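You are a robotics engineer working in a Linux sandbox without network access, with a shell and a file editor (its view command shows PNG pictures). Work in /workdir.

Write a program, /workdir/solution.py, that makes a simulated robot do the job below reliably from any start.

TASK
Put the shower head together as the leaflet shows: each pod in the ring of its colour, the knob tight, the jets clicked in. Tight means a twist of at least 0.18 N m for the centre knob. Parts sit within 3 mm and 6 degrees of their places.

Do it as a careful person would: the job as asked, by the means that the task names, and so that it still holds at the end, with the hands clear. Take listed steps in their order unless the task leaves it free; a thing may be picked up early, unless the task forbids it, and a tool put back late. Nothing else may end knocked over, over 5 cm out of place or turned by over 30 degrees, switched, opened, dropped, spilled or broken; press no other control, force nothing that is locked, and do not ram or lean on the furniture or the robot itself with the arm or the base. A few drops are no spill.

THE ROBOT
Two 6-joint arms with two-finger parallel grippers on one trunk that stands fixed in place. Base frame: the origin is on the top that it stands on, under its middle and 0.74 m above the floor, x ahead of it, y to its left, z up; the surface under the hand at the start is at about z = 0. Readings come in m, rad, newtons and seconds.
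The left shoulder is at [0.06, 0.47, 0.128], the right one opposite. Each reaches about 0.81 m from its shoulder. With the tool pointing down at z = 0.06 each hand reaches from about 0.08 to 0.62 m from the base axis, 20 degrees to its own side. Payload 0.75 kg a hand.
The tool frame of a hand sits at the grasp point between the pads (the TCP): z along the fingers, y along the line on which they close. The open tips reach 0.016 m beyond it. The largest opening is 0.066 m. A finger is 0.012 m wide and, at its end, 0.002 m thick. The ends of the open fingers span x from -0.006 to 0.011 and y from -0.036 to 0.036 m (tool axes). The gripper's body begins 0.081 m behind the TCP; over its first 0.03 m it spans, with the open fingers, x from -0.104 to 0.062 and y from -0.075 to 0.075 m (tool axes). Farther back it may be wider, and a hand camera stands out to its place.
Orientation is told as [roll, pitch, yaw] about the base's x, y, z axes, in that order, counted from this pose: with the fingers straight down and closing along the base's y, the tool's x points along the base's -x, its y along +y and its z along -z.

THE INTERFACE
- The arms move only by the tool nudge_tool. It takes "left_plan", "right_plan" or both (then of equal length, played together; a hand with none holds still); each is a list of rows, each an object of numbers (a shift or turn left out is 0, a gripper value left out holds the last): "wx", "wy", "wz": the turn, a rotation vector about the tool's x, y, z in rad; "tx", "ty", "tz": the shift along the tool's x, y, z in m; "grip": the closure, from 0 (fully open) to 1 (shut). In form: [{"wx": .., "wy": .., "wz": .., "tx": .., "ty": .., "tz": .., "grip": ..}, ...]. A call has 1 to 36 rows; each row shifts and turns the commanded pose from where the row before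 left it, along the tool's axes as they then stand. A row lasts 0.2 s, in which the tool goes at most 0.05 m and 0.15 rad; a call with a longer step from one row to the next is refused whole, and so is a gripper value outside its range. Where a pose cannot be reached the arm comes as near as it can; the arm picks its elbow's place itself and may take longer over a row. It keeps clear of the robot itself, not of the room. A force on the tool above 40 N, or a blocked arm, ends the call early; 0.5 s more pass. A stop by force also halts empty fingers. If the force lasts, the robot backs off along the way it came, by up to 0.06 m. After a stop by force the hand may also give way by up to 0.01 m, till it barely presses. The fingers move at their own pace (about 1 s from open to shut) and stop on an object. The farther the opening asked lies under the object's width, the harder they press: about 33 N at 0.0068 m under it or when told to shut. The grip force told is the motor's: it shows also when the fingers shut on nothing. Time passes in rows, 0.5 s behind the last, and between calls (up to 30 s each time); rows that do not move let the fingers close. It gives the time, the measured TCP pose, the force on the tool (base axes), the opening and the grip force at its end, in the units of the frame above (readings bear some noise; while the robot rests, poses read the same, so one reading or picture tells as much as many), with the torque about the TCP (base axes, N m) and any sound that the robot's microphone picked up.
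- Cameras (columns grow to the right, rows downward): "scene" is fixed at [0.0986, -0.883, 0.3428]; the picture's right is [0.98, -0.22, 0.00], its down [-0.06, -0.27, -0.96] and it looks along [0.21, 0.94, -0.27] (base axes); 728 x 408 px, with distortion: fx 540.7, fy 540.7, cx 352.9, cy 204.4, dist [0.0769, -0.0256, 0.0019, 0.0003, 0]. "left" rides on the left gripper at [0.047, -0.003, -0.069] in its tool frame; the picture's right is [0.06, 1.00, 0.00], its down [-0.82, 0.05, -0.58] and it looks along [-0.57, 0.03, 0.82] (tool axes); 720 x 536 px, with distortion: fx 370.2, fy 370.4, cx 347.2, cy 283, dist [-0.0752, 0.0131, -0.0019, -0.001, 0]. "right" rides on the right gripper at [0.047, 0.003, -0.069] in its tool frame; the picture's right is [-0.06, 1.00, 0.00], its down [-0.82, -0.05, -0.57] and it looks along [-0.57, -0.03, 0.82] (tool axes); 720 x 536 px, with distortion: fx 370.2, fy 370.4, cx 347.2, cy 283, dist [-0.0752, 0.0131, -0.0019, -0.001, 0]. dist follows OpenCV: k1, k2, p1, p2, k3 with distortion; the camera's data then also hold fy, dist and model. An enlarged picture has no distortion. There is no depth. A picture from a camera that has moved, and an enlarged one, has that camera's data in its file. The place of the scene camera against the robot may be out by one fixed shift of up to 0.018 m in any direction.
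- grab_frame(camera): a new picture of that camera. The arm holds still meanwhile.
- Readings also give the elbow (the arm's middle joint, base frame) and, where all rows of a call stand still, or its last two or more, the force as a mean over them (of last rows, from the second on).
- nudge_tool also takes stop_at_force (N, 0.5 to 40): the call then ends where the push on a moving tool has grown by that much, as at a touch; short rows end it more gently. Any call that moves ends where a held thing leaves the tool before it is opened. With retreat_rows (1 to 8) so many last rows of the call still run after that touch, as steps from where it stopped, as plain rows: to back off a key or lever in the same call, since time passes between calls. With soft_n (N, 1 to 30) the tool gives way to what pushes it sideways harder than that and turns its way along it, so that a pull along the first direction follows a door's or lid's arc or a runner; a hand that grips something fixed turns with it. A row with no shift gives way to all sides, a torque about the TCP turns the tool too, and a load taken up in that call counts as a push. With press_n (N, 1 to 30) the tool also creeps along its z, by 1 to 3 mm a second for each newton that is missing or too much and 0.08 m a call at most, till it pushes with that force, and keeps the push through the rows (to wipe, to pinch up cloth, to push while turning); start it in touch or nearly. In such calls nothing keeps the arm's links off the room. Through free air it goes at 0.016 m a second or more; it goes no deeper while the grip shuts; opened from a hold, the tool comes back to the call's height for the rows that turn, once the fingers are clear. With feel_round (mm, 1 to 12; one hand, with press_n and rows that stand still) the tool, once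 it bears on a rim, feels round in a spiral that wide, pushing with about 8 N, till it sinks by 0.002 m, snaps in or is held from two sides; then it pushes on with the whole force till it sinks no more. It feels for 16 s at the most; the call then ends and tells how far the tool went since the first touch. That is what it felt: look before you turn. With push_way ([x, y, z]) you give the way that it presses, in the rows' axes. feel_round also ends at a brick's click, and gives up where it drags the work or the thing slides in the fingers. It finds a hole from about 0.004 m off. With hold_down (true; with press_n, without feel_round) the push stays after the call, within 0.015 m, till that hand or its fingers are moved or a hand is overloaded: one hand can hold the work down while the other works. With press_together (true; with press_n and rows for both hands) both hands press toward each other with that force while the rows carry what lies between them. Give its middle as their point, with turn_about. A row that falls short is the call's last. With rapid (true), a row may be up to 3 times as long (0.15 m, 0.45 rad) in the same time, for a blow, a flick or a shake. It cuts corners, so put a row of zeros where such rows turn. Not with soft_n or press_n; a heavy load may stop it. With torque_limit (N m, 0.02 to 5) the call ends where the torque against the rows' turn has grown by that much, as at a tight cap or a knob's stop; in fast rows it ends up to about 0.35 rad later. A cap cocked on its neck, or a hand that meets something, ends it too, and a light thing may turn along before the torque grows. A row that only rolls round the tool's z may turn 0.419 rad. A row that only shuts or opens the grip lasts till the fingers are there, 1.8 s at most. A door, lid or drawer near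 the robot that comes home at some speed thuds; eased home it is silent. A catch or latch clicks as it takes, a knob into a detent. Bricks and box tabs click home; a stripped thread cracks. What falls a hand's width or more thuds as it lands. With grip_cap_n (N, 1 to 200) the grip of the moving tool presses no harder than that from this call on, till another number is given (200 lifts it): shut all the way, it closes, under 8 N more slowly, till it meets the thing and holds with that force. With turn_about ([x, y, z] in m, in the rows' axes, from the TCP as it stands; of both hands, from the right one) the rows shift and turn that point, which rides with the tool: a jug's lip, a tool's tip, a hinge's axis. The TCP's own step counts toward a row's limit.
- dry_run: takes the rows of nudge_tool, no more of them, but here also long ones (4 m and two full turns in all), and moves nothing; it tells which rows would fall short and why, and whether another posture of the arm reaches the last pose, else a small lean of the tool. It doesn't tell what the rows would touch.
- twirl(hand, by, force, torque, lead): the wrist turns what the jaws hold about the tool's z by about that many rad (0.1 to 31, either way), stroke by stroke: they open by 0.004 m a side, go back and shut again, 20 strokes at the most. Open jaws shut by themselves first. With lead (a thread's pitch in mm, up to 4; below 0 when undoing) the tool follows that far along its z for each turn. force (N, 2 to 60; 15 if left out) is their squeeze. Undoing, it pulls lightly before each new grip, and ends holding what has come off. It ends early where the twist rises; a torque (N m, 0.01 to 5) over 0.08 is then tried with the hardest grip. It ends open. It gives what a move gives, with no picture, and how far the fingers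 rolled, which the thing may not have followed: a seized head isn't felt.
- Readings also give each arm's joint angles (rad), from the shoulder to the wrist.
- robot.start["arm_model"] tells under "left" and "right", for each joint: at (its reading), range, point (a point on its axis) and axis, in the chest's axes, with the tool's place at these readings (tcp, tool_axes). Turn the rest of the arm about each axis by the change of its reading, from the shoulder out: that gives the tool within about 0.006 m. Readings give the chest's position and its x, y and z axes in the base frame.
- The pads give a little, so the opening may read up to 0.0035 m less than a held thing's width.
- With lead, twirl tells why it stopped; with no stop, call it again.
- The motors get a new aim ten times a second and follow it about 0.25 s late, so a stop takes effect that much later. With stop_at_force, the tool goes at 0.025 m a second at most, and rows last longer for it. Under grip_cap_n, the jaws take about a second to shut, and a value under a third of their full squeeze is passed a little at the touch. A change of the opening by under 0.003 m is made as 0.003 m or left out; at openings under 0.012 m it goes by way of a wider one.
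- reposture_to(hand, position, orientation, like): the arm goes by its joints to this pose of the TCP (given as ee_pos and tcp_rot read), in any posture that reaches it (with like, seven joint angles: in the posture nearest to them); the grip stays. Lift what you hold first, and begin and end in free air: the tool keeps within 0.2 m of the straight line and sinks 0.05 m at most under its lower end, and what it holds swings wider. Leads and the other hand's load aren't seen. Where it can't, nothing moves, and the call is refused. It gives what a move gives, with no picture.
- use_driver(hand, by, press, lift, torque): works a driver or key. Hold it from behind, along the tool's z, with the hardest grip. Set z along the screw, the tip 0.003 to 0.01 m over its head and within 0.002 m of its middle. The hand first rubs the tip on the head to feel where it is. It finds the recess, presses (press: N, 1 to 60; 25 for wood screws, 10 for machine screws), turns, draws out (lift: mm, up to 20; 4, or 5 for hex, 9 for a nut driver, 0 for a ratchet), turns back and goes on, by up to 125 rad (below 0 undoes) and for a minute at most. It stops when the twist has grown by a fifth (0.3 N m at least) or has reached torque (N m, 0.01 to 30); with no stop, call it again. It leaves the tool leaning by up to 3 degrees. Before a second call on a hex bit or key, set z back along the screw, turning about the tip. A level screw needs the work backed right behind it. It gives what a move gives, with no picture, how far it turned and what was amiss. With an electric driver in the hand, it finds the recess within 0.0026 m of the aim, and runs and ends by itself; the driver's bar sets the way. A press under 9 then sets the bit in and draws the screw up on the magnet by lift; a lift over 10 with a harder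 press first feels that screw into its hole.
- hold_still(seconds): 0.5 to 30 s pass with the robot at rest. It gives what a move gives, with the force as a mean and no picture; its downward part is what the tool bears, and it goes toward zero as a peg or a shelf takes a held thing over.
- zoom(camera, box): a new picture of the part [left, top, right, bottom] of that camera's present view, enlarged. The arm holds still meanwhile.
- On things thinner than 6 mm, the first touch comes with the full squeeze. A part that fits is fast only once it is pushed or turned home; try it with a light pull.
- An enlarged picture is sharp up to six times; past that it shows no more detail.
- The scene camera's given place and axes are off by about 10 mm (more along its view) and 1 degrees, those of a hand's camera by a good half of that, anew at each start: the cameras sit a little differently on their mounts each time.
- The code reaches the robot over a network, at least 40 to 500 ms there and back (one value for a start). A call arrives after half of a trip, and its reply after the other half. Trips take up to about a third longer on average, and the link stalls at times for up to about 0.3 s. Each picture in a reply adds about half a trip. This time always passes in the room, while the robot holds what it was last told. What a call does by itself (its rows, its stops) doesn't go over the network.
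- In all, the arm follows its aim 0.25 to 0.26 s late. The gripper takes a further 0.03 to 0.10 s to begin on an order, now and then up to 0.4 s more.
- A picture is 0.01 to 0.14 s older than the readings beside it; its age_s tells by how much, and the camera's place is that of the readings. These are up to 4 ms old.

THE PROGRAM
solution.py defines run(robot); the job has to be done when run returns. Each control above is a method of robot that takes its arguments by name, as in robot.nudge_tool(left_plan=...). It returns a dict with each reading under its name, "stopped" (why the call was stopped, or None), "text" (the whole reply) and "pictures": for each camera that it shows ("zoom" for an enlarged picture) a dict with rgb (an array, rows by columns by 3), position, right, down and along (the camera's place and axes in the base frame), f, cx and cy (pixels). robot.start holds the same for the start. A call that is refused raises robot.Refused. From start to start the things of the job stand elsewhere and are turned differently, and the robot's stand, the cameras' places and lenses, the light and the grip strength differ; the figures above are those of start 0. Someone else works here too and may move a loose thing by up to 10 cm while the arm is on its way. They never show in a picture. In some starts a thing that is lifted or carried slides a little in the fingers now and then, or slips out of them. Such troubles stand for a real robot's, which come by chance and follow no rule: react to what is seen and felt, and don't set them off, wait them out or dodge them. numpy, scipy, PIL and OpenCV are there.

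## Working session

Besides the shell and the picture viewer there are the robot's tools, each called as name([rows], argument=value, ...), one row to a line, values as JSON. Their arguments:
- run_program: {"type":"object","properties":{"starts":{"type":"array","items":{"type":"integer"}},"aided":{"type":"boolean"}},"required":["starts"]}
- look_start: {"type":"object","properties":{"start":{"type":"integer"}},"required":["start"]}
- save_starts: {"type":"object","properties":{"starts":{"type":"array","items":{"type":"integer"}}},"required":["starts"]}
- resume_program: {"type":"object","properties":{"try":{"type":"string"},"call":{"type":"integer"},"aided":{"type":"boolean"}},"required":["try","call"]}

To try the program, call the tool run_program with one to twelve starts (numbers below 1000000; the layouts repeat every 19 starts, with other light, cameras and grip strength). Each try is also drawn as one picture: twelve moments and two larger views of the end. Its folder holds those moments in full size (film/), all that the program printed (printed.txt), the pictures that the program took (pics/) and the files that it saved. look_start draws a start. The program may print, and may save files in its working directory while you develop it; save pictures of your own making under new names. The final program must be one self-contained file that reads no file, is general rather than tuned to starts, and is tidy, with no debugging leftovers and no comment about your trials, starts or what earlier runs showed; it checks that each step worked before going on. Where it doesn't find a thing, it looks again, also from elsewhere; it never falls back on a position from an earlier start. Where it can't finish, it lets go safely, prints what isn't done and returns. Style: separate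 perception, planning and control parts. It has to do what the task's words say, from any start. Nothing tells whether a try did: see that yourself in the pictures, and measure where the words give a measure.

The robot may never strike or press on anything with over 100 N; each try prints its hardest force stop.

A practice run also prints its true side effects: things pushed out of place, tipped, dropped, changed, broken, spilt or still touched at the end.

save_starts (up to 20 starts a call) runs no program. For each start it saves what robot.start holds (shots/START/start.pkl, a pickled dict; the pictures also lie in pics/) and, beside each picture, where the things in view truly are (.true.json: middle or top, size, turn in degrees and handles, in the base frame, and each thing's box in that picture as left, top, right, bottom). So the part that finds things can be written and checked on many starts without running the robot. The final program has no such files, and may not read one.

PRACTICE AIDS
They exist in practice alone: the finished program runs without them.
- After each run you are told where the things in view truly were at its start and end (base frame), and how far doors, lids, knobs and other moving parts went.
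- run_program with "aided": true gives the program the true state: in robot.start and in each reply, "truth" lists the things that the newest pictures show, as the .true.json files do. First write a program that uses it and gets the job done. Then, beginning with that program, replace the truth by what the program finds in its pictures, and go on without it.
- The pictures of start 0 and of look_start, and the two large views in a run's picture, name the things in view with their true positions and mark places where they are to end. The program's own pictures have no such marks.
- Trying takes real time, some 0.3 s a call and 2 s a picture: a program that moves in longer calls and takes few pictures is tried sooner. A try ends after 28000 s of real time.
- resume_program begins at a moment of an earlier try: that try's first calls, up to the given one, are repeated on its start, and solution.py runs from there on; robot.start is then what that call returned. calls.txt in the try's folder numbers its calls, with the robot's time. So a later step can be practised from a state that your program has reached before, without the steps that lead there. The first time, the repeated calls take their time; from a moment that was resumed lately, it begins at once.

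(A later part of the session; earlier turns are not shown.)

```bash
cd /workdir && cat src/a_geometry.py src/h_arm.py
```

```text
"""Put the shower head together as its leaflet shows.

The file is laid out in layers: geometry, the parts' shapes, perception,
planning, control, and last the job itself.  Lengths are metres and angles
radians; a pose is a 4 x 4 matrix in the base frame.
"""
import copy
from dataclasses import dataclass, field
from functools import cached_property
from itertools import permutations, product

import cv2
import numpy as np
from scipy import ndimage
from scipy.optimize import least_squares
from scipy.spatial.transform import Rotation

# =============================================================================
# Geometry
# =============================================================================

MM = 0.001
DEG = np.pi / 180
X_AXIS, Y_AXIS, UP = np.eye(3)
FINGERS_DOWN = np.diag([-1.0, 1.0, -1.0])


class Setback(Exception):
    """A step did not work out; it may be tried again."""


def turn(vector):
    """The rotation matrix of a rotation vector."""
    return cv2.Rodrigues(np.asarray(vector, float))[0]


def turn_vector(axes):
    return Rotation.from_matrix(axes).as_rotvec()


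def pose(position=(0, 0, 0), axes=np.eye(3)):
    result = np.eye(4)
    result[:3, :3], result[:3, 3] = axes, position
    return result


def inverse(frame):
    return pose(-frame[:3, :3].T @ frame[:3, 3], frame[:3, :3].T)


def carry(frame, points):
    """Points given in a frame, expressed in that frame's parent."""
    return np.asarray(points) @ frame[:3, :3].T + frame[:3, 3]


def shifted(frame, shift):
    return pose(frame[:3, 3] + shift, frame[:3, :3])


def unit(vectors):
    return vectors / (np.linalg.norm(vectors, axis=-1, keepdims=True) + 1e-12)


def wrap(angle, period=2 * np.pi):
    return (angle + period / 2) % period - period / 2


def heading(vector):
    return np.arctan2(vector[1], vector[0])


def tilt(frame):
    """The angle between a frame's z axis and the vertical."""
    return np.arccos(np.clip(frame[2, 2], -1, 1))


def apart(a, b):
    """The level distance between two points."""
    return np.hypot(a[0] - b[0], a[1] - b[1])


def axes_along(axis):
    """The least rotation that takes z to the given direction."""
    normal = np.cross(UP, axis)
    about = unit(normal) if np.linalg.norm(normal) > 1e-9 else X_AXIS
    return turn(about * np.arctan2(np.linalg.norm(normal), axis[2]))


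def tool_axes(yaw, lean=0.0):
    """Fingers down, the camera looking toward `yaw`, the tips swung that way by `lean`."""
    return turn(UP * yaw) @ turn(Y_AXIS * -lean) @ FINGERS_DOWN


def circle(radius, count, phase=0.0):
    """Points evenly spaced on a circle about the origin, as rows of x, y."""
    angles = (np.arange(count) + phase) * 2 * np.pi / count
    return radius * np.c_[np.cos(angles), np.sin(angles)]


class Linkage:
    """One arm's kinematics.  Joints: waist, shoulder, elbow, twist, pitch, roll.

    Shoulder and elbow are counted between the lines that join the joints' axes.
    """

    LOW = np.array([-2.9, -1.5, 0.22, -1.35, 0.3, -2.9])
    HIGH = np.array([2.9, 1.38, 2.84, 1.35, 2.15, 2.9])

    def __init__(self, model, chest):
        points = np.array(model["point"])
        self.shoulder = points[1] + chest
        self.upper = np.linalg.norm(points[3] - points[1])
        self.fore = np.linalg.norm(points[5] - points[3])
        self.hand = np.linalg.norm(model["tcp"] - points[5])

    def forward(self, joints):
        waist = turn(UP * joints[0])
        upper = waist @ turn(Y_AXIS * joints[1])
        fore = upper @ turn(Y_AXIS * joints[2])
        tool = fore @ turn(UP * joints[3]) @ turn(Y_AXIS * joints[4]) @ turn(UP * joints[5])
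        reach = upper[:, 2] * self.upper + fore[:, 2] * self.fore + tool[:, 2] * self.hand
        return pose(self.shoulder + reach, tool)

    def joints(self, tool):
        """The joint angles of a tool pose; out of reach, the elbow comes out straight."""
        wrist = tool[:3, 3] - tool[:3, 2] * self.hand - self.shoulder
        cosine = (wrist @ wrist - self.upper**2 - self.fore**2) / (2 * self.upper * self.fore)
        elbow = np.arccos(np.clip(cosine, -1, 1))
        slope = np.arctan2(np.hypot(wrist[0], wrist[1]), wrist[2])
        shoulder = slope - np.arctan2(self.fore * np.sin(elbow), self.upper + self.fore * np.cos(elbow))
        waist = heading(wrist)
        rest = (turn(UP * waist) @ turn(Y_AXIS * (shoulder + elbow))).T @ tool[:3, :3]
        return np.array([waist, shoulder, elbow, heading(rest[:, 2]), np.arccos(np.clip(rest[2, 2], -1, 1)),
                         np.arctan2(rest[2, 1], -rest[2, 0])])

    def trimmed(self, joints, goal, point):
        """Joints that bring a point of the tool to its place in `goal`, with its heading, while waist and elbow stay."""
        moving = np.eye(6)[[1, 3, 4, 5]]
        change = least_squares(lambda change: self.miss(joints + change @ moving, goal, point) / MM, np.zeros(4)).x
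        return joints + change @ moving

    def miss(self, joints, goal, point):
        """How far a point of the tool is off its place in `goal`, and the tool's heading as an arc 30 mm out."""
        tool = self.forward(joints)
        return np.r_[carry(tool, point) - carry(goal, point), 0.03 * turn_vector(tool[:3, :3] @ goal[:3, :3].T)[2]]

    def allows(self, joints):
        return bool(np.all((joints > self.LOW) & (joints < self.HIGH)))

    def bearing(self, point):
        """The direction from the shoulder to a point."""
        return heading(np.asarray(point) - self.shoulder)




# =============================================================================
# Control
# =============================================================================

class Arm:
    """One arm with its gripper and camera.  Poses and joints are the true ones, as the calibration has them.

    Each joint trails its aim by its friction, whichever way it goes, so the aim is set ahead by as much.
    """

    FRICTION = np.array([3, 20, 5.5, 3, 4, 5]) * 1e-3
    USUAL_SAG = np.array([0, 8, 0.5, 0, 0, 0]) * 1e-3
    STILL = {"tx": 0.0}

    def __init__(self, robot, side):
        self.robot, self.side, self.reply = robot, side, robot.start
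        self.linkage = Linkage(robot.start["arm_model"][side], np.array(robot.start["chest position"]))
        picture = robot.start["pictures"][side]
        self.size, self.focal, self.centre = np.array(picture["rgb"].shape[1::-1]), picture["f"], (picture["cx"], picture["cy"])
        self.calibration = Calibration(self.linkage, inverse(self.read_pose()) @ given_camera(picture))
        self.sag = self.USUAL_SAG.copy()
        self.forget_aim()

    def reading(self, name):
        return self.reply[f"{self.side}_{name}"]

    def read_pose(self):
        return pose(self.reading("ee_pos"), Rotation.from_euler("xyz", self.reading("tcp_rot")).as_matrix() @ FINGERS_DOWN)

    @property
    def joints(self):
        return self.linkage.joints(self.read_pose()) + self.calibration.offsets

    @property
    def tool(self):
        return self.linkage.forward(self.joints)

    @property
    def gap(self):
        return self.reading("finger_gap")

    def forget_aim(self):
        """After a call that moved the aim by itself, it can only be guessed from the readings."""
        self.aim, self.aim_known = self.linkage.joints(self.read_pose()) - self.sag, False

    def fix_aim(self):
        """In free air, set the aim outright, so that it is known."""
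        if not self.aim_known:
            self.forget_aim()
            aim = self.linkage.forward(self.aim)
            angles = Rotation.from_matrix(aim[:3, :3] @ FINGERS_DOWN).as_euler("xyz")
            self.reply = self.robot.reposture_to(hand=self.side, position=aim[:3, 3].tolist(), orientation=angles.tolist(),
                                                 like=list(self.reading("joint angles")))
            self.aim_known = not self.reply["stopped"]

    def play(self, rows, **options):
        for first in range(0, len(rows), 36):
            self.reply = self.robot.nudge_tool(**{f"{self.side}_plan": rows[first:first + 36]}, **options)
            if self.reply["stopped"]:
                self.forget_aim()
                raise Setback(f"the {self.side} arm stopped: {self.reply['stopped']}")
            if "out of reach" in self.reply["text"]:
                log("CLAMPED", self.reply["text"][:400])  #DBG
                self.aim_known = False

    def rows_to(self, aim, stride):
        """Rows that take the aim there, joint by joint."""
        for count in range(1, 100):
            poses = [self.linkage.forward(joints) for joints in np.linspace(self.aim, aim, count + 1)]
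            steps = [inverse(before) @ after for before, after in zip(poses, poses[1:])]
            steps = np.array([np.r_[step[:3, 3], turn_vector(step[:3, :3])] for step in steps])
            if np.linalg.norm(steps[:, :3], axis=1).max() < stride and np.linalg.norm(steps[:, 3:], axis=1).max() < 0.14:
                break
        self.aim = aim
        return [dict(zip(("tx", "ty", "tz", "wx", "wy", "wz"), step.tolist())) for step in steps]

    def follow(self, corners, stride=0.04, rest=3, gap=None, free=True):
        """Go through these joint angles.  A move in `free` air also teaches how far the joints sag."""
        rows, here, ahead = [], self.joints, None
        for corner in corners:
            lead = np.sign(corner - here) * (np.abs(corner - here) > 1e-4) * self.FRICTION
            offset = lead - self.sag - self.calibration.offsets
            if ahead is None or (lead != ahead).any():
                rows += self.rows_to(here + offset, 0.04)
            rows += self.rows_to(corner + offset, stride)
            here, ahead = corner, lead
        if gap is not None:
            rows[0]["grip"] = self.closure(gap)
        self.play(rows + [self.STILL] * rest)
        if free and self.aim_known:
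            sag = np.where(ahead, self.sag + self.joints - here, self.sag)
            self.sag = np.clip(sag, self.USUAL_SAG - 0.015, self.USUAL_SAG + 0.015)

    def glide(self, goal, free=True):
        """Go to a pose nearby along a straight line."""
        start = self.tool
        shift, swing = goal[:3, 3] - start[:3, 3], turn_vector(goal[:3, :3] @ start[:3, :3].T)
        shares = np.linspace(0, 1, int(np.linalg.norm(shift) / (7 * MM)) + 2)[1:]
        poses = [pose(start[:3, 3] + shift * share, turn(swing * share) @ start[:3, :3]) for share in shares]
        self.follow([np.clip(self.linkage.joints(tool), Linkage.LOW, Linkage.HIGH) for tool in poses], 8 * MM, free=free)

    def dip(self, depth, free=True):
        """Lower the hand, or raise it, by the shoulder alone, so that the other joints stay as they were set."""
        joints = self.joints
        joints[1] += depth / apart(self.tool[:3, 3], self.linkage.shoulder)
        self.follow([joints], 2.5 * MM, free=free)

    def relax(self):
        """Aim where the arm is, so that it pushes nowhere."""
        self.follow([self.joints], rest=1)

    def line_up(self, goal, point, tolerance):
        """Set the joints so that a dip brings a point of the tool to its place in `goal`."""
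        ideal = self.linkage.joints(goal)
        for _ in range(10):
            now = self.joints
            astray = np.abs(now - ideal) > (0.005, np.inf, 0.007, np.inf, np.inf, np.inf)
            wanted = self.linkage.trimmed(np.where(astray, ideal, now), goal, point)
            miss = np.linalg.norm(self.linkage.miss(np.r_[now[0], wanted[1], now[2:]], goal, point))
            log("    line_up", "%.2f" % (miss / MM), (wanted - now) * 1e3, "sag", self.sag * 1e3)  #DBG
            if miss < tolerance:
                return
            wanted[1] = now[1] if now[1] < wanted[1] - 0.002 else wanted[1] - 0.006
            self.follow([np.where(np.abs(wanted - now) > 0.0008, wanted, now)])

    def height_over(self, goal, point):
        return (carry(self.tool, point) - carry(goal, point))[2]

    def bring_over(self, goal, point, tolerance):
        """From above, come to a stop just over a pose, lined up with it."""
        self.glide(shifted(goal, UP * 4 * MM))
        self.line_up(goal, point, tolerance)

    @staticmethod
    def closure(gap):
        return float(np.clip(1 - gap / WIDE_OPEN, 0, 1))

    def set_gap(self, gap):
        self.play([{"grip": self.closure(gap)}, self.STILL, self.STILL])

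    def look(self, point=None, radius=0.0):
        """A picture of what lies within `radius` of a point, or else of all that the camera sees."""
        middle = half = self.size / 2
        if point is not None:
            local = carry(inverse(self.tool @ self.calibration.mount), point)
            scale = self.focal / max(local[2], 0.02)
            half = half * np.clip(radius * scale / half[1], 1 / 6, 1)
            middle = np.clip(local[:2] * scale + self.centre, half, self.size - half)
        reply = self.robot.zoom(camera=self.side, box=np.r_[middle - half, middle + half].astype(int).tolist())
        saw(reply, self)  #DBG
        return View(reply["pictures"]["zoom"], self.calibration, self.gap)
```

```bash
cd /workdir && cat src/i_job.py
```

```text
# =============================================================================
# The job: getting to know the bench
# =============================================================================

FITTER, HELPER = "right", "left"
SURVEY_LANES = {"right": (-0.06, -0.22, -0.38), "left": (0.04, 0.17, 0.31)}
SURVEY_STOPS = ((0.22, -0.1), (0.29, 0.0), (0.33, 0.3))
PARKED = {"right": pose((0.3, -0.42, 0.2), FINGERS_DOWN), "left": pose((0.3, 0.42, 0.2), FINGERS_DOWN)}


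class Bench:
    """The two arms, and what they have seen of the things before them."""

    def __init__(self, robot):
        self.arms = {side: Arm(robot, side) for side in (HELPER, FITTER)}
        self.linkages = {side: arm.linkage for side, arm in self.arms.items()}
        self.parked = set()
        self.bowl, self.doubt, self.rings = None, 0.0, {}
        self.wanted = {kind: 1 for kind in (FLOW_LIMITER, MINERAL_POD, CARBON_POD, CLAY_POD, CHANNEL, MASSAGE_ROTOR, SPRAY, CENTRE_KNOB)}
        self.wanted[JET_NOZZLE] = 4
        self.stock, self.fitted = {}, []
        self.surveys = 0

    @property
    def scene(self):
        loose = [body for kind, bodies in self.stock.items() for body in bodies[:self.wanted[kind]]]
        return Scene(self.bowl, loose + self.fitted, self.doubt)

    def travel(self, arm, tool, gap=None, held=None, rest=3):
        """Take one hand to a pose by a free way, the other being parked first."""
        for other in self.arms.values():
            if other is not arm:
                self.park(other)
        self.parked.discard(arm.side)
        self.move(arm, tool, gap, held, rest)

    def move(self, arm, tool, gap=None, held=None, rest=3):
        arm.fix_aim()
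        corners = [np.clip(arm.linkage.joints(tool), Linkage.LOW, Linkage.HIGH)]
        if self.bowl:
            carried = [hand_points(arm.gap), surface_points(held) if held else hand_points(gap or arm.gap)]
            corners = plan_route(arm.linkage, self.scene, arm.joints, corners[0], np.vstack(carried))
        arm.follow(corners, gap=gap, rest=rest)

    def park(self, arm):
        if arm.side not in self.parked:
            self.move(arm, PARKED[arm.side], rest=0)
            self.parked.add(arm.side)

    def view_from(self, arm, spot, point, radius, rest=4):
        self.travel(arm, spot.tool, WIDE_OPEN, rest=rest)
        return arm.look(point, radius)

    def survey(self):
        """Pictures of the whole table; each time from slightly other places."""
        views, aside = [], (0, 0.04, -0.04)[self.surveys % 3]
        for arm in self.arms.values():
            for k, y in enumerate(SURVEY_LANES[arm.side]):
                for x, lean in SURVEY_STOPS[::1 - 2 * (k % 2)]:
                    self.travel(arm, pose((x, y + aside, 0.2), tool_axes(-6 * aside, lean)), WIDE_OPEN)
                    views.append(arm.look())
        self.surveys += 1
        return views

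    def sight(self, arm, shape, near, count, distances, leans):
        """Views of a plate or the bowl from many postures, each with the pose that it alone shows."""
        sightings = []
        for spot in varied_viewpoints(viewpoints(arm.calibration, self.scene, near, distances, leans), count):
            view = self.view_from(arm, spot, near, 0.07, rest=7)
            sightings.append(Sighting(shape, view, near, 0.04))
        log("sight", arm.side, np.array([s.body.score for s in sightings]), len(in_accord(sightings)))  #DBG
        sightings = in_accord(sightings)
        if len(sightings) < 0.65 * count:
            raise Setback("the pictures for the calibration do not agree")
        return sightings

    def calibrate(self, views):
        """Learn each arm's errors on the plate nearer to it and on the bowl, and with that where the bowl stands."""
        plates = [(kind.shape, place) for kind in (SPRAY, CHANNEL) for place in likely_places(kind, views, 1)]
        bowls = [place for place in likely_places(BODY, views, 3) if all(apart(place, other) > 0.08 for _, other in plates)]
        if not plates or not bowls:
            raise Setback("the bowl or the plates are not to be seen")
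        self.bowl, self.doubt = Body(BOWL, pose((*bowls[0][:2], BOARD_TOP))), 0.03
        sightings = []
        for side, count, distances, leans in ((FITTER, 6, (0.16, 0.2), (-0.2, 0, 0.2, 0.4)), (HELPER, 4, (0.2, 0.24), (0.2, 0.4, 0.6))):
            arm = self.arms[side]
            shape, place = min(plates, key=lambda plate: apart(plate[1], arm.linkage.shoulder))
            own = self.sight(arm, shape, place, 8, (0.17, 0.23), (-0.3, 0, 0.3))
            adjust(own)
            if side == FITTER:
                self.bowl.frame[:2, 3] = self.bowl_by([view for view in views if view.calibration is arm.calibration]).middle[:2]
            self.doubt = 0.015
            sightings += own + self.sight(arm, BOWL, self.bowl.middle, count, distances, leans)
            bodies, misfits = adjust(sightings)
            self.bowl = bodies[BOWL]
            log("adjust", misfits / MM, self.bowl.frame[:3, 3] / MM, tilt(self.bowl.frame) / DEG, heading(self.bowl.frame[:3, 0]) / DEG, "\n  ", arm.calibration.errors / np.r_[[DEG] * 6, [MM] * 3, [DEG] * 3])  #DBG
            if misfits.max() > 1.2 * MM:
                raise Setback("the calibration does not fit its pictures")
        self.doubt = 0.0
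        self.rings = ring_centres(self.bowl, [sighting.view for sighting in sightings if sighting.shape is BOWL])

    def bowl_by(self, views):
        for view in views:
            view.update()
        return rough_fit(BODY, views, self.bowl.middle, 0.045)

    def take_stock(self, views):
        for view in views:
            view.update()
            self.scene.blot_out_fixtures(view)
        self.stock = take_stock({kind: count for kind, count in self.wanted.items() if count}, views)
        log_stock(self)  #DBG

    def get_bearings(self):
        for attempts_left in (2, 1, 0):
            try:
                views = self.survey()
                self.calibrate(views)
                return self.take_stock(views)
            except Setback as trouble:
                log("SETBACK bearings", trouble)  #DBG
                if not attempts_left:
                    raise

    def close_ups(self, arm, body, scene):
        """Ever more close views of a place, each from another side; `facing` may be sent for the next one."""
        choices = viewpoints(arm.calibration, scene, body.middle, (0.17,), (0.05, 0.25, 0.45, 0.65))
        if not choices:
            choices = viewpoints(arm.calibration, scene, body.middle, (0.22, 0.27), (0.05, 0.25, 0.45, 0.65))
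        return choices

    def add_view(self, arm, views, choices, body, facing=np.zeros(3)):
        spot = next_viewpoint(choices, arm.joints, [unit(body.middle - view.eye) for view in views], facing)
        views.append(self.view_from(arm, spot, body.middle, body.shape.girth + 0.022))

    def inspect(self, kind, guess):
        """The part at a place where one is guessed to lie, as close views show it; None if it is not there."""
        arm = min(self.arms.values(), key=lambda arm: apart(arm.linkage.shoulder, guess.middle) - 0.15 * (arm.side == FITTER))
        choices, views, covers = self.close_ups(arm, guess, self.scene.without(guess)), [], [self.bowl, *self.fitted]
        if not choices:
            return None
        self.add_view(arm, views, choices, guess)
        self.add_view(arm, views, choices, guess)
        body = fit_anyhow(kind.shape, views, guess.middle, 0.016, kind.tilts, covers)
        if 20 * DEG < tilt(body.frame) < 160 * DEG and body.score > 0.35:
            self.add_view(arm, views, choices, body, facing=body.axis)
            body = fit_anyhow(kind.shape, views, body.middle, 0.005, kind.tilts, covers)
        log_fit("inspect " + arm.side, kind, body, colour_match(kind, body, views))  #DBG
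        return body if body.score > 0.5 and conviction(kind, body, views) > 0.33 else None

    def find(self, kind):
        """A loose part of this kind.  It is taken out of the stock."""
        for searches_left in (2, 1, 0):
            while self.stock[kind]:
                body = self.inspect(kind, self.stock[kind][0])
                del self.stock[kind][0]
                if body:
                    return body
            if searches_left:
                self.take_stock(self.survey())
        raise Setback("it is nowhere to be seen")


# =============================================================================
# The job: handling the parts
# =============================================================================

PINCH = np.array([PAD_MIDDLE, 0, 13 * MM])


def centred(held):
    """A held part as the pads will have set it: between them, and square to them."""
    axis = held.axis * (0, 1, 0) if abs(held.axis[1]) > 0.7 else held.axis * (1, 0, 1)
    axes = turn(np.cross(held.axis, unit(axis))) @ held.frame[:3, :3]
    return body_at(held.shape, held.middle * (1, 0, 1), axes)


class Fitter:
    """Brings the parts to their seats, one by one."""

    def __init__(self, bench):
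        self.bench = bench

    def seat(self, height, centre=(0, 0), *, shape, approach, gate, tolerance=0.35 * MM):
        """A place in the bowl; `approach` and `gate` are heights in the bowl's frame, in mm like `height`."""
        body = Body(shape, self.bench.bowl.frame @ pose((*centre, height * MM)))
        return Place(body, (approach - height) * MM, (gate - height) * MM, tolerance, keyed=len(shape.key) > 0)

    def steps(self):
        """The leaflet's steps in their order."""
        for kind, centre in self.bench.rings.items():
            yield kind, self.seat(6, centre, shape=kind.shape, approach=47, gate=12)
        yield CHANNEL, self.seat(22, shape=CHANNEL_PLATE, approach=76, gate=52)
        yield MASSAGE_ROTOR, self.seat(26, shape=ROTOR, approach=76, gate=38)
        yield SPRAY, self.seat(39, shape=SPRAY_PLATE, approach=76, gate=52)
        yield CENTRE_KNOB, self.seat(53, shape=KNOB, approach=78, gate=64)
        for centre in circle(JET_CIRCLE, 4, 0.5):
            yield JET_NOZZLE, self.seat(39, centre, shape=JET, approach=62, gate=43)

    def pick(self, arm, kind, part, errand):
        """Take a part; returns it in the tool frame."""
        bench = self.bench
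        bench.stock[kind].insert(0, part)
        bench.travel(arm, shifted(errand.grasp, UP * LIFT), errand.opening)
        view = arm.look(part.middle, part.shape.girth + 0.01)
        seen = best_shifts([part], [view], shift_grid(4 * MM, 0.2 * MM), 0.3 * MM, ALL_EDGES, [bench.bowl, *bench.fitted])[0]
        log("  hover", "%.2f" % seen.score, (seen.middle - part.middle) / MM)  #DBG
        if seen.score < 0.15:
            raise Setback("it is no longer where it was")
        grasp = shifted(errand.grasp, seen.middle - part.middle)
        arm.bring_over(grasp, PINCH, 1.0 * MM)
        arm.dip(arm.height_over(grasp, PINCH))
        log("  at grasp", (carry(arm.tool, PINCH) - carry(grasp, PINCH)) / MM)  #DBG
        held = centred(Body(part.shape, inverse(arm.tool) @ seen.frame))
        arm.set_gap(0)
        log("  gap", arm.gap / MM, errand.width / MM, arm.reading("gripper_force"))  #DBG
        if not -5 * MM < arm.gap - errand.width < 2 * MM:
            self.let_go(arm, errand.opening, LIFT)
            raise Setback("the fingers missed it")
        del bench.stock[kind][0]
        arm.glide(shifted(arm.tool, UP * LIFT))
        return held

    def let_go(self, arm, gap, lift):
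        arm.relax()
        arm.set_gap(gap)
        arm.dip(-5 * MM)
        arm.glide(shifted(arm.tool, UP * (lift - 5 * MM)))

    def look_in_hand(self, arm, kind, held):
        view = arm.look(carry(arm.tool, held.middle), held.shape.girth + 0.012)
        seen = fit_in_hand(held, view)
        log("  in hand %.2f" % seen.score, held.middle / MM, "->", seen.middle / MM, "axis", held.axis / DEG, "->", seen.axis / DEG)  #DBG
        return seen if seen.score > 0.4 else held

    def carry_over(self, arm, kind, held, width, place):
        """Bring a held part over a place.  Returns the pose at which to let it go, and the part as it is held."""
        for _ in range(3):
            planned = plan_release(arm.linkage, self.bench.scene, arm.tool, held, width, place)
            if planned is None:
                break
            self.bench.travel(arm, shifted(planned, UP * place.approach), held=held)
            held = self.look_in_hand(arm, kind, held)
            release = place.release_pose(planned, held)
            if np.linalg.norm(turn_vector(release[:3, :3] @ planned[:3, :3].T)) < 4 * DEG:
                return release, held
        raise Setback("it does not sit right in the fingers")

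    def set_down(self, arm, release, held, place):
        """Lower a part into its place; returns how far above it the part came to rest."""
        foot = held.frame[:3, 3]
        arm.glide(shifted(release, UP * place.approach))
        if place.gate:
            arm.line_up(shifted(release, UP * (place.approach - 3 * MM)), foot, 1.0 * MM)
        gate = shifted(release, UP * place.gate)
        arm.bring_over(gate, foot, place.tolerance)
        if place.gate > 8 * MM and held.shape is not KNOB:
            arm.dip(arm.height_over(gate, foot) + 4 * MM, free=False)
            log("  past gate", (carry(arm.tool, foot) - carry(gate, foot)) / MM, arm.reading("force"))  #DBG
            arm.glide(shifted(arm.tool, -UP * max(arm.height_over(release, foot) - 2 * MM, 0)), free=False)
        arm.dip(arm.height_over(release, foot) + (5 * MM if place.gate else 2 * MM), free=False)
        log("  down", (carry(arm.tool, foot) - carry(release, foot)) / MM, arm.reading("force"), arm.reply["text"][-200:] if "ound" in arm.reply["text"] else "")  #DBG
        return arm.height_over(release, foot)

    def in_seat(self, kind, place):
        """Whether pictures show the part in its seat."""
        bench, arm = self.bench, self.bench.arms[FITTER]
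        choices, views, covers = bench.close_ups(arm, place.body, bench.scene), [], [bench.bowl, *bench.fitted]
        bench.add_view(arm, views, choices, place.body)
        bench.add_view(arm, views, choices, place.body)
        body = finish_fit(place.body, views, covers)
        log_fit("seat check", kind, body, colour_match(kind, body, views))  #DBG
        log("   off seat", carry(inverse(place.body.frame), body.frame[:3, 3]) / MM, tilt(inverse(place.body.frame) @ body.frame) / DEG)  #DBG
        return body.score > 0.4 and np.linalg.norm(body.middle - place.body.middle) < 2 * MM

    def fit(self, kind, seat):
        bench = self.bench
        for _ in range(5):
            part = bench.find(kind)
            bench.wanted[kind] -= 1
            errand = plan_errand(bench.linkages, FITTER, bench.scene, part, seat)
            bench.wanted[kind] += 1
            log_errand(errand, part, seat)  #DBG
            arm = bench.arms[errand.side]
            held = self.pick(arm, kind, part, errand)
            release, held = self.carry_over(arm, kind, held, errand.width, errand.place)
            self.set_down(arm, release, held, errand.place)
            if errand.place is seat and kind in (CENTRE_KNOB, JET_NOZZLE):
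                experiment(self, arm, kind, release, held, seat)  #DBG
            bench.stock[kind].insert(0, errand.place.body)
            self.let_go(arm, errand.width + LETTING_GO, errand.place.approach)
            if errand.place is seat and self.in_seat(kind, seat):
                bench.fitted.append(bench.stock[kind].pop(0))
                bench.wanted[kind] -= 1
                return
        raise Setback("it would not go in")


def run(robot):
    bench = Bench(robot)
    if not bench.stock:  #DBG
        bench.get_bearings()
    fitter = Fitter(bench)
    for k, (kind, seat) in enumerate(fitter.steps()):
        if k < len(bench.fitted): continue  #DBG
        checkpoint(bench, robot, kind.name)  #DBG
        for _ in range(3):
            try:
                fitter.fit(kind, seat)
                break
            except Setback as trouble:
                log("SETBACK", trouble)  #DBG
        else:
            return
```

```bash
cd /workdir && cat src/b_shapes.py src/f_scene.py
```

```text
# =============================================================================
# The parts' shapes (in millimetres; z is the axis, and points up when fitted)
# =============================================================================

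@dataclass
class Edges:
    """Points on a thing's edges, each with the direction of its edge."""

    points: np.ndarray
    tangents: np.ndarray

    def __add__(self, other):
        return Edges(np.vstack([self.points, other.points]), np.vstack([self.tangents, other.tangents]))

    def __getitem__(self, chosen):
        return Edges(self.points[chosen], self.tangents[chosen])

    def __len__(self):
        return len(self.points)

    def carried(self, frame):
        return Edges(carry(frame, self.points), self.tangents @ frame[:3, :3].T)


NO_EDGES = Edges(np.zeros((0, 3)), np.zeros((0, 3)))


def round_edges(radius, height, count, centres=((0, 0),)):
    """Level circles about each of the centres."""
    rim = circle(1.0, count, 0.5)
    points = (np.asarray(centres)[:, None] + radius * rim).reshape(-1, 2)
    tangents = np.tile(np.c_[-rim[:, 1], rim[:, 0], np.zeros(count)], (len(centres), 1))
    return Edges(np.c_[points, np.full(len(points), height)] * MM, tangents)


def straight_edges(corners, step=0.7):
    """The lines from each corner to the next."""
    edges = NO_EDGES
    for start, end in zip(np.array(corners[:-1], float), np.array(corners[1:], float)):
        count = max(int(np.linalg.norm(end - start) / step), 1)
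        points = start + np.outer((np.arange(count) + 0.5) / count, end - start)
        edges += Edges(points * MM, np.tile(unit(end - start), (count, 1)))
    return edges


def notch_edges(inner, outer, half_width, height):
    return straight_edges([(outer, -half_width, height), (inner, -half_width, height),
                           (inner, half_width, height), (outer, half_width, height)], 0.3)


class Shape:
    """A turned body, given by its profile of (radius, height), with marks on it.

    The marks repeat after `period` about the axis; the key, on the +x side, is there once.
    Where vanes stand out from the profile, `bulk` is a profile that takes them in.
    `grip` is the radius at which it is held, and the height from above and from below.
    """

    CELL = 0.1 * MM
    SURROUND = 30 * MM
    RAY_STEPS = np.geomspace(0.5 * MM, 0.11, 40)

    def __init__(self, profile, marks=NO_EDGES, period=0.0, key=NO_EDGES, unseen=(), bulk=None, grip=()):
        self.profile = np.array(profile, float) * MM
        self.radius, self.height = self.profile.max(axis=0)
        self.middle = UP * self.height / 2
        self.marks, self.period, self.key = marks, period, key
        self.step = self.radius / 12
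        self.rims = sum((round_edges(r, z, int(2 * np.pi * r * MM / self.step) + 8)
                         for r, z in profile if r > 0 and (r, z) not in unseen), NO_EDGES)
        self.walls = np.array([(r, z) for (r, low), (r_next, high) in zip(self.profile, self.profile[1:])
                               if r == r_next and high > low
                               for z in np.arange(low + self.step / 2, high, self.step)])
        section = np.zeros((int(self.height / self.CELL) + 3, int(self.radius / self.CELL) + 3), np.uint8)
        cv2.fillPoly(section, [np.round(self.profile / self.CELL + (0, 1)).astype(np.int32)], 1)
        self.section = cv2.erode(section, np.ones((3, 3), np.uint8)) > 0
        self.bulk, self.grip = np.array(bulk or profile, float) * MM, np.array(grip) * MM
        self.girth = self.bulk[:, 0].max()
        solid = np.zeros((int((self.height + 2 * self.SURROUND) / self.CELL), int((self.girth + self.SURROUND) / self.CELL)), np.uint8)
        cv2.fillPoly(solid, [np.round((self.bulk + (0, self.SURROUND)) / self.CELL).astype(np.int32)], 1)
        self.distances = (ndimage.distance_transform_edt(1 - solid) - ndimage.distance_transform_edt(solid)) * self.CELL

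    def distance(self, points):
        """From the surface, negative within; it is not told beyond SURROUND."""
        rows = np.clip((points[..., 2] + self.SURROUND) / self.CELL, 0, len(self.distances) - 1)
        columns = np.minimum(np.hypot(points[..., 0], points[..., 1]) / self.CELL, self.distances.shape[1] - 1)
        return self.distances[rows.astype(int), columns.astype(int)]

    def contains(self, points):
        rows = np.clip(np.round(points[..., 2] / self.CELL + 1), 0, len(self.section) - 1)
        columns = np.minimum(np.round(np.hypot(points[..., 0], points[..., 1]) / self.CELL), self.section.shape[1] - 1)
        return self.section[rows.astype(int), columns.astype(int)]

    def hides(self, points, eye):
        """Which points this body hides from the eye, all in its own frame."""
        rays = unit(eye - points)
        return self.contains(points[:, None] + rays[:, None] * self.RAY_STEPS[:, None]).any(axis=1)

    def outline(self, eye):
        """The rims, and the lines along which the eye grazes the walls."""
        edges = self.rims
        radii, heights = self.walls[self.walls[:, 0] < np.hypot(eye[0], eye[1])].T
        for side in (-1, 1):
            angles = heading(eye) + side * np.arccos(radii / np.hypot(eye[0], eye[1]))
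            edges += Edges(np.c_[radii * np.cos(angles), radii * np.sin(angles), heights], np.tile(UP, (len(radii), 1)))
        return edges


def spray_plate_marks():
    holes = circle(JET_CIRCLE / MM, 4, 0.5)
    dots = np.vstack([circle(radius, count, 0.5) for radius, count in ((19, 16), (27, 20), (36, 28), (46, 36))])
    clear = np.linalg.norm(dots[:, None] - np.vstack([holes, (49, 0)]), axis=2).min(axis=1) > 8.7
    return round_edges(1.0, 4.2, 6, dots[clear]) + round_edges(4.3, 4, 16, holes)


def rotor_marks():
    vane = straight_edges([(14, -1, 11), (23, -1, 11), (23, 1, 11), (14, 1, 11)], 1.5)
    return sum((vane.carried(pose(axes=turn(UP * k * np.pi / 6))) for k in range(12)), NO_EDGES)


def ring_marks():
    small, *large = np.roll(circle(RING_CIRCLE / MM, 4), 2, axis=0)
    return (round_edges(7.3, 11, 24, [small]) + round_edges(9.8, 11.3, 24, [small])
            + round_edges(11.35, 11, 32, large) + round_edges(13.8, 11.4, 32, large))


def rib_edges():
    return straight_edges([(43.3, -2, 22), (43.3, -2, 43), (43.3, 2, 43), (43.3, 2, 22)], 1.0)


RING_CIRCLE = 29 * MM
JET_CIRCLE = 34 * MM

POD = Shape([(0, 0), (10, 0), (11, 1), (11, 15), (10, 16), (0, 16)],
            round_edges(1.2, 16, 8, np.vstack([(0, 0), circle(4, 6), circle(7.6, 12)])), np.pi / 3, grip=(11, 12, 4))
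LIMITER = Shape([(0, 0), (6, 0), (7, 1), (7, 15), (6, 16), (0, 16)], round_edges(1, 16, 8, circle(3.7, 6)), np.pi / 3,
                grip=(7, 12, 4))
JET = Shape([(0, 0), (3, 0), (4, 1), (4, 4), (6.5, 4), (6.5, 13.5), (5, 15), (0, 15)], round_edges(1.3, 15.2, 20),
            grip=(6.5, 11, 6))
KNOB = Shape([(0, 0), (14.5, 0), (14.5, 15), (12.5, 17), (0, 17)], grip=(14.5, 9, 7))
ROTOR = Shape([(11.4, 0), (14, 0), (14, 10.5), (13.5, 11), (11.4, 11), (10.3, 10), (10.3, 1)], rotor_marks(), np.pi / 6,
              unseen=[(14, 0), (14, 10.5)], bulk=[(10.3, 0), (23, 0), (23, 11), (10.3, 11)], grip=(23, 7.5, 3.5))
CHANNEL_PLATE = Shape([(6.3, 0), (47.1, 0), (47.1, 4), (10, 4), (10, 15.5), (9.5, 16), (6.4, 16), (5.25, 15), (5.25, 1.2)],
                      round_edges(2.6, 4.2, 20, circle(34, 12, 0.5)), np.pi / 6, notch_edges(42.3, 47, 2.7, 4),
                      grip=(10, 12, 12))
SPRAY_PLATE = Shape([(6.3, 0), (51.9, 0), (51.9, 4), (12, 4), (12, 13.5), (11.5, 14), (6.4, 14), (5.2, 13), (5.2, 1.1)],
                    spray_plate_marks(), np.pi / 2, notch_edges(42.5, 52, 2.7, 4), grip=(12, 11, 11))
BOWL = Shape([(0, 0), (52, 0), (52, 38.5), (51.5, 39), (49, 39), (48, 38), (48, 22), (45, 22), (45, 6), (5, 6),
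              (5, 51), (4, 52), (3, 52), (3, 63), (2, 64), (0, 64)],
             ring_marks(), 2 * np.pi, rib_edges(), unseen=[(52, 0), (51.5, 39), (4, 52), (3, 52)])


# =============================================================================
# Planning: the room that the hands have
# =============================================================================

class Box:
    """A block between two corners (mm), turned by `yaw` (degrees) about the bowl's axis."""

    def __init__(self, low, high, yaw=0):
        self.half = np.subtract(high, low) * MM / 2
        self.frame = pose(axes=turn(UP * yaw * DEG)) @ pose(np.add(high, low) * MM / 2)

    def beyond(self, points):
        return np.abs(carry(inverse(self.frame), points)) - self.half

    def distance(self, points):
        beyond = self.beyond(points)
        return np.linalg.norm(np.maximum(beyond, 0), axis=-1) + np.minimum(beyond.max(axis=-1), 0)

    def corners(self):
        return carry(self.frame, np.array(list(product((-1, 1), repeat=3))) * self.half)


BOARD = Box((-190, -330, -12), (80, 330, 0))
RACK = Box((-153, -295, 0), (-127, -120, 6))
HANDLE_AND_CRADLE = [Box((-176, -14, 0), (-50, 14, 32)), Box((-137, -27, 0), (-113, 27, 18)),
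                     *(Box((52, -10, 0), (68, 10, 18), yaw) for yaw in (-135, -60, 60, 135))]
BEYOND_THE_BOARD = Box((-400, 410, -50), (400, 900, 85))
ROBOT_COLUMNS = [((0.0, 0.0), 0.05), ((0.03, 0.47), 0.12), ((0.03, -0.47), 0.12)]


def prism_points(section, half_width, step=15 * MM):
    """Points round a prism along y, of a section given as (x, z) in mm."""
    rim = straight_edges([(x, 0, z) for x, z in section + section[:1]], step / MM).points
    rim = np.vstack([rim, [(x * MM, 0, z * MM) for x, z in section]])
    return np.vstack([rim + Y_AXIS * y for y in np.linspace(-half_width, half_width, int(2 * half_width / step) + 1)])


GRIPPER_BODY = np.vstack([
    prism_points([(33, -68), (50, -59), (61, -75), (66, -120), (45, -200), (-45, -200),
                  (-108, -140), (-108, -103), (-90, -79)], 30 * MM, 20 * MM),
    prism_points([(34, -77), (34, -115), (-34, -115), (-34, -77)], 79 * MM, 25 * MM)])


def hand_points(gap):
    """Points on the hand's surface in the tool frame, close together toward the fingertips."""
    blends = np.array([((1 - u) * (1 - v), (1 - u) * v, u * (1 - v), u * v)
                       for u in np.linspace(0, 1, 5) for v in (0, 0.5, 1) if u in (0, 1) or v != 0.5])
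    fingers = [blends @ (corners[:4] + (corners[4:] - corners[:4]) * share)
               for corners in finger_corners(gap) for share in np.linspace(0, 1, 18) ** 1.4]
    return np.vstack(fingers + [GRIPPER_BODY])


def surface_points(body):
    """Points on a body's rims, in the frame that its pose is given in."""
    rings = [np.c_[circle(radius, 20), np.full(20, height)] for radius, height in body.shape.bulk]
    return carry(body.frame, np.vstack(rings))


@dataclass
class Scene:
    """The bowl, which tells where the board and all that is fixed on it stand, and the parts.

    All of them may be out by `doubt`.
    """

    bowl: Body
    parts: list = field(default_factory=list)
    doubt: float = 0.0

    def local(self, points):
        return carry(inverse(self.bowl.frame), points)

    def having(self, *bodies):
        return Scene(self.bowl, self.parts + list(bodies), self.doubt)

    def without(self, body):
        return Scene(self.bowl, [part for part in self.parts if part is not body], self.doubt)

    def clearance(self, points):
        """How far points keep from everything solid; it is not told beyond Shape.SURROUND."""
        room = min(Shape.SURROUND, *((np.hypot(*(points[:, :2] - centre).T) - radius).min() for centre, radius in ROBOT_COLUMNS))
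        points = points[points[:, 2] < 0.11 + self.doubt]
        if not len(points):
            return room
        local = self.local(points)
        gaps = [local[:, 2].min() + BOARD_TOP] + [box.distance(local).min() for box in (BOARD, RACK, *HANDLE_AND_CRADLE)]
        low, high = points.min(axis=0), points.max(axis=0)
        for body in (self.bowl, *self.parts):
            if np.linalg.norm(np.clip(body.middle, low, high) - body.middle) < 1.3 * body.shape.girth + Shape.SURROUND:
                gaps.append(body.shape.distance(carry(inverse(body.frame), points)).min())
        return min(room, min(gaps) - self.doubt)

    def trespass(self, points):
        """How deep points go where the leaflet leans behind the board, or other things may lie beside it."""
        local = self.local(points)
        leaflet = (local[:, 0] - 0.095 - 0.26 * local[:, 2]).max()
        return max(0.0, max(leaflet, -BEYOND_THE_BOARD.distance(local).min()) + self.doubt)

    def floor(self, point):
        """The point on the board or the table under a point."""
        local = self.local(point) * (1, 1, 0)
        return carry(self.bowl.frame, local - UP * BOARD_TOP * (BOARD.distance(local) > 0))

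    def room_at(self, spot):
        """How wide a circle round a spot on the floor is level and free."""
        local = self.local(spot) * (1, 1, 0)
        gaps = [abs(BOARD.beyond(local)[:2].max())] + [box.distance(local) for box in (RACK, *HANDLE_AND_CRADLE)]
        gaps += [apart(body.middle, spot) - body.shape.girth for body in (self.bowl, *self.parts)]
        return min(gaps + [apart(centre, spot) - radius - 0.03 for centre, radius in ROBOT_COLUMNS])

    def in_plain_view(self, point, eye):
        return self.clearance(point + unit(eye - point) * np.arange(0.025, 0.1, 0.004)[:, None]) + self.doubt > 0

    def blot_out_fixtures(self, view):
        """Take the bowl, its handle and its cradle out of what a view is searched for."""
        outlines = [carry(self.bowl.frame, box.corners()) for box in HANDLE_AND_CRADLE]
        outlines.append(surface_points(self.bowl))
        for points in outlines:
            view.blot_out(points)
```

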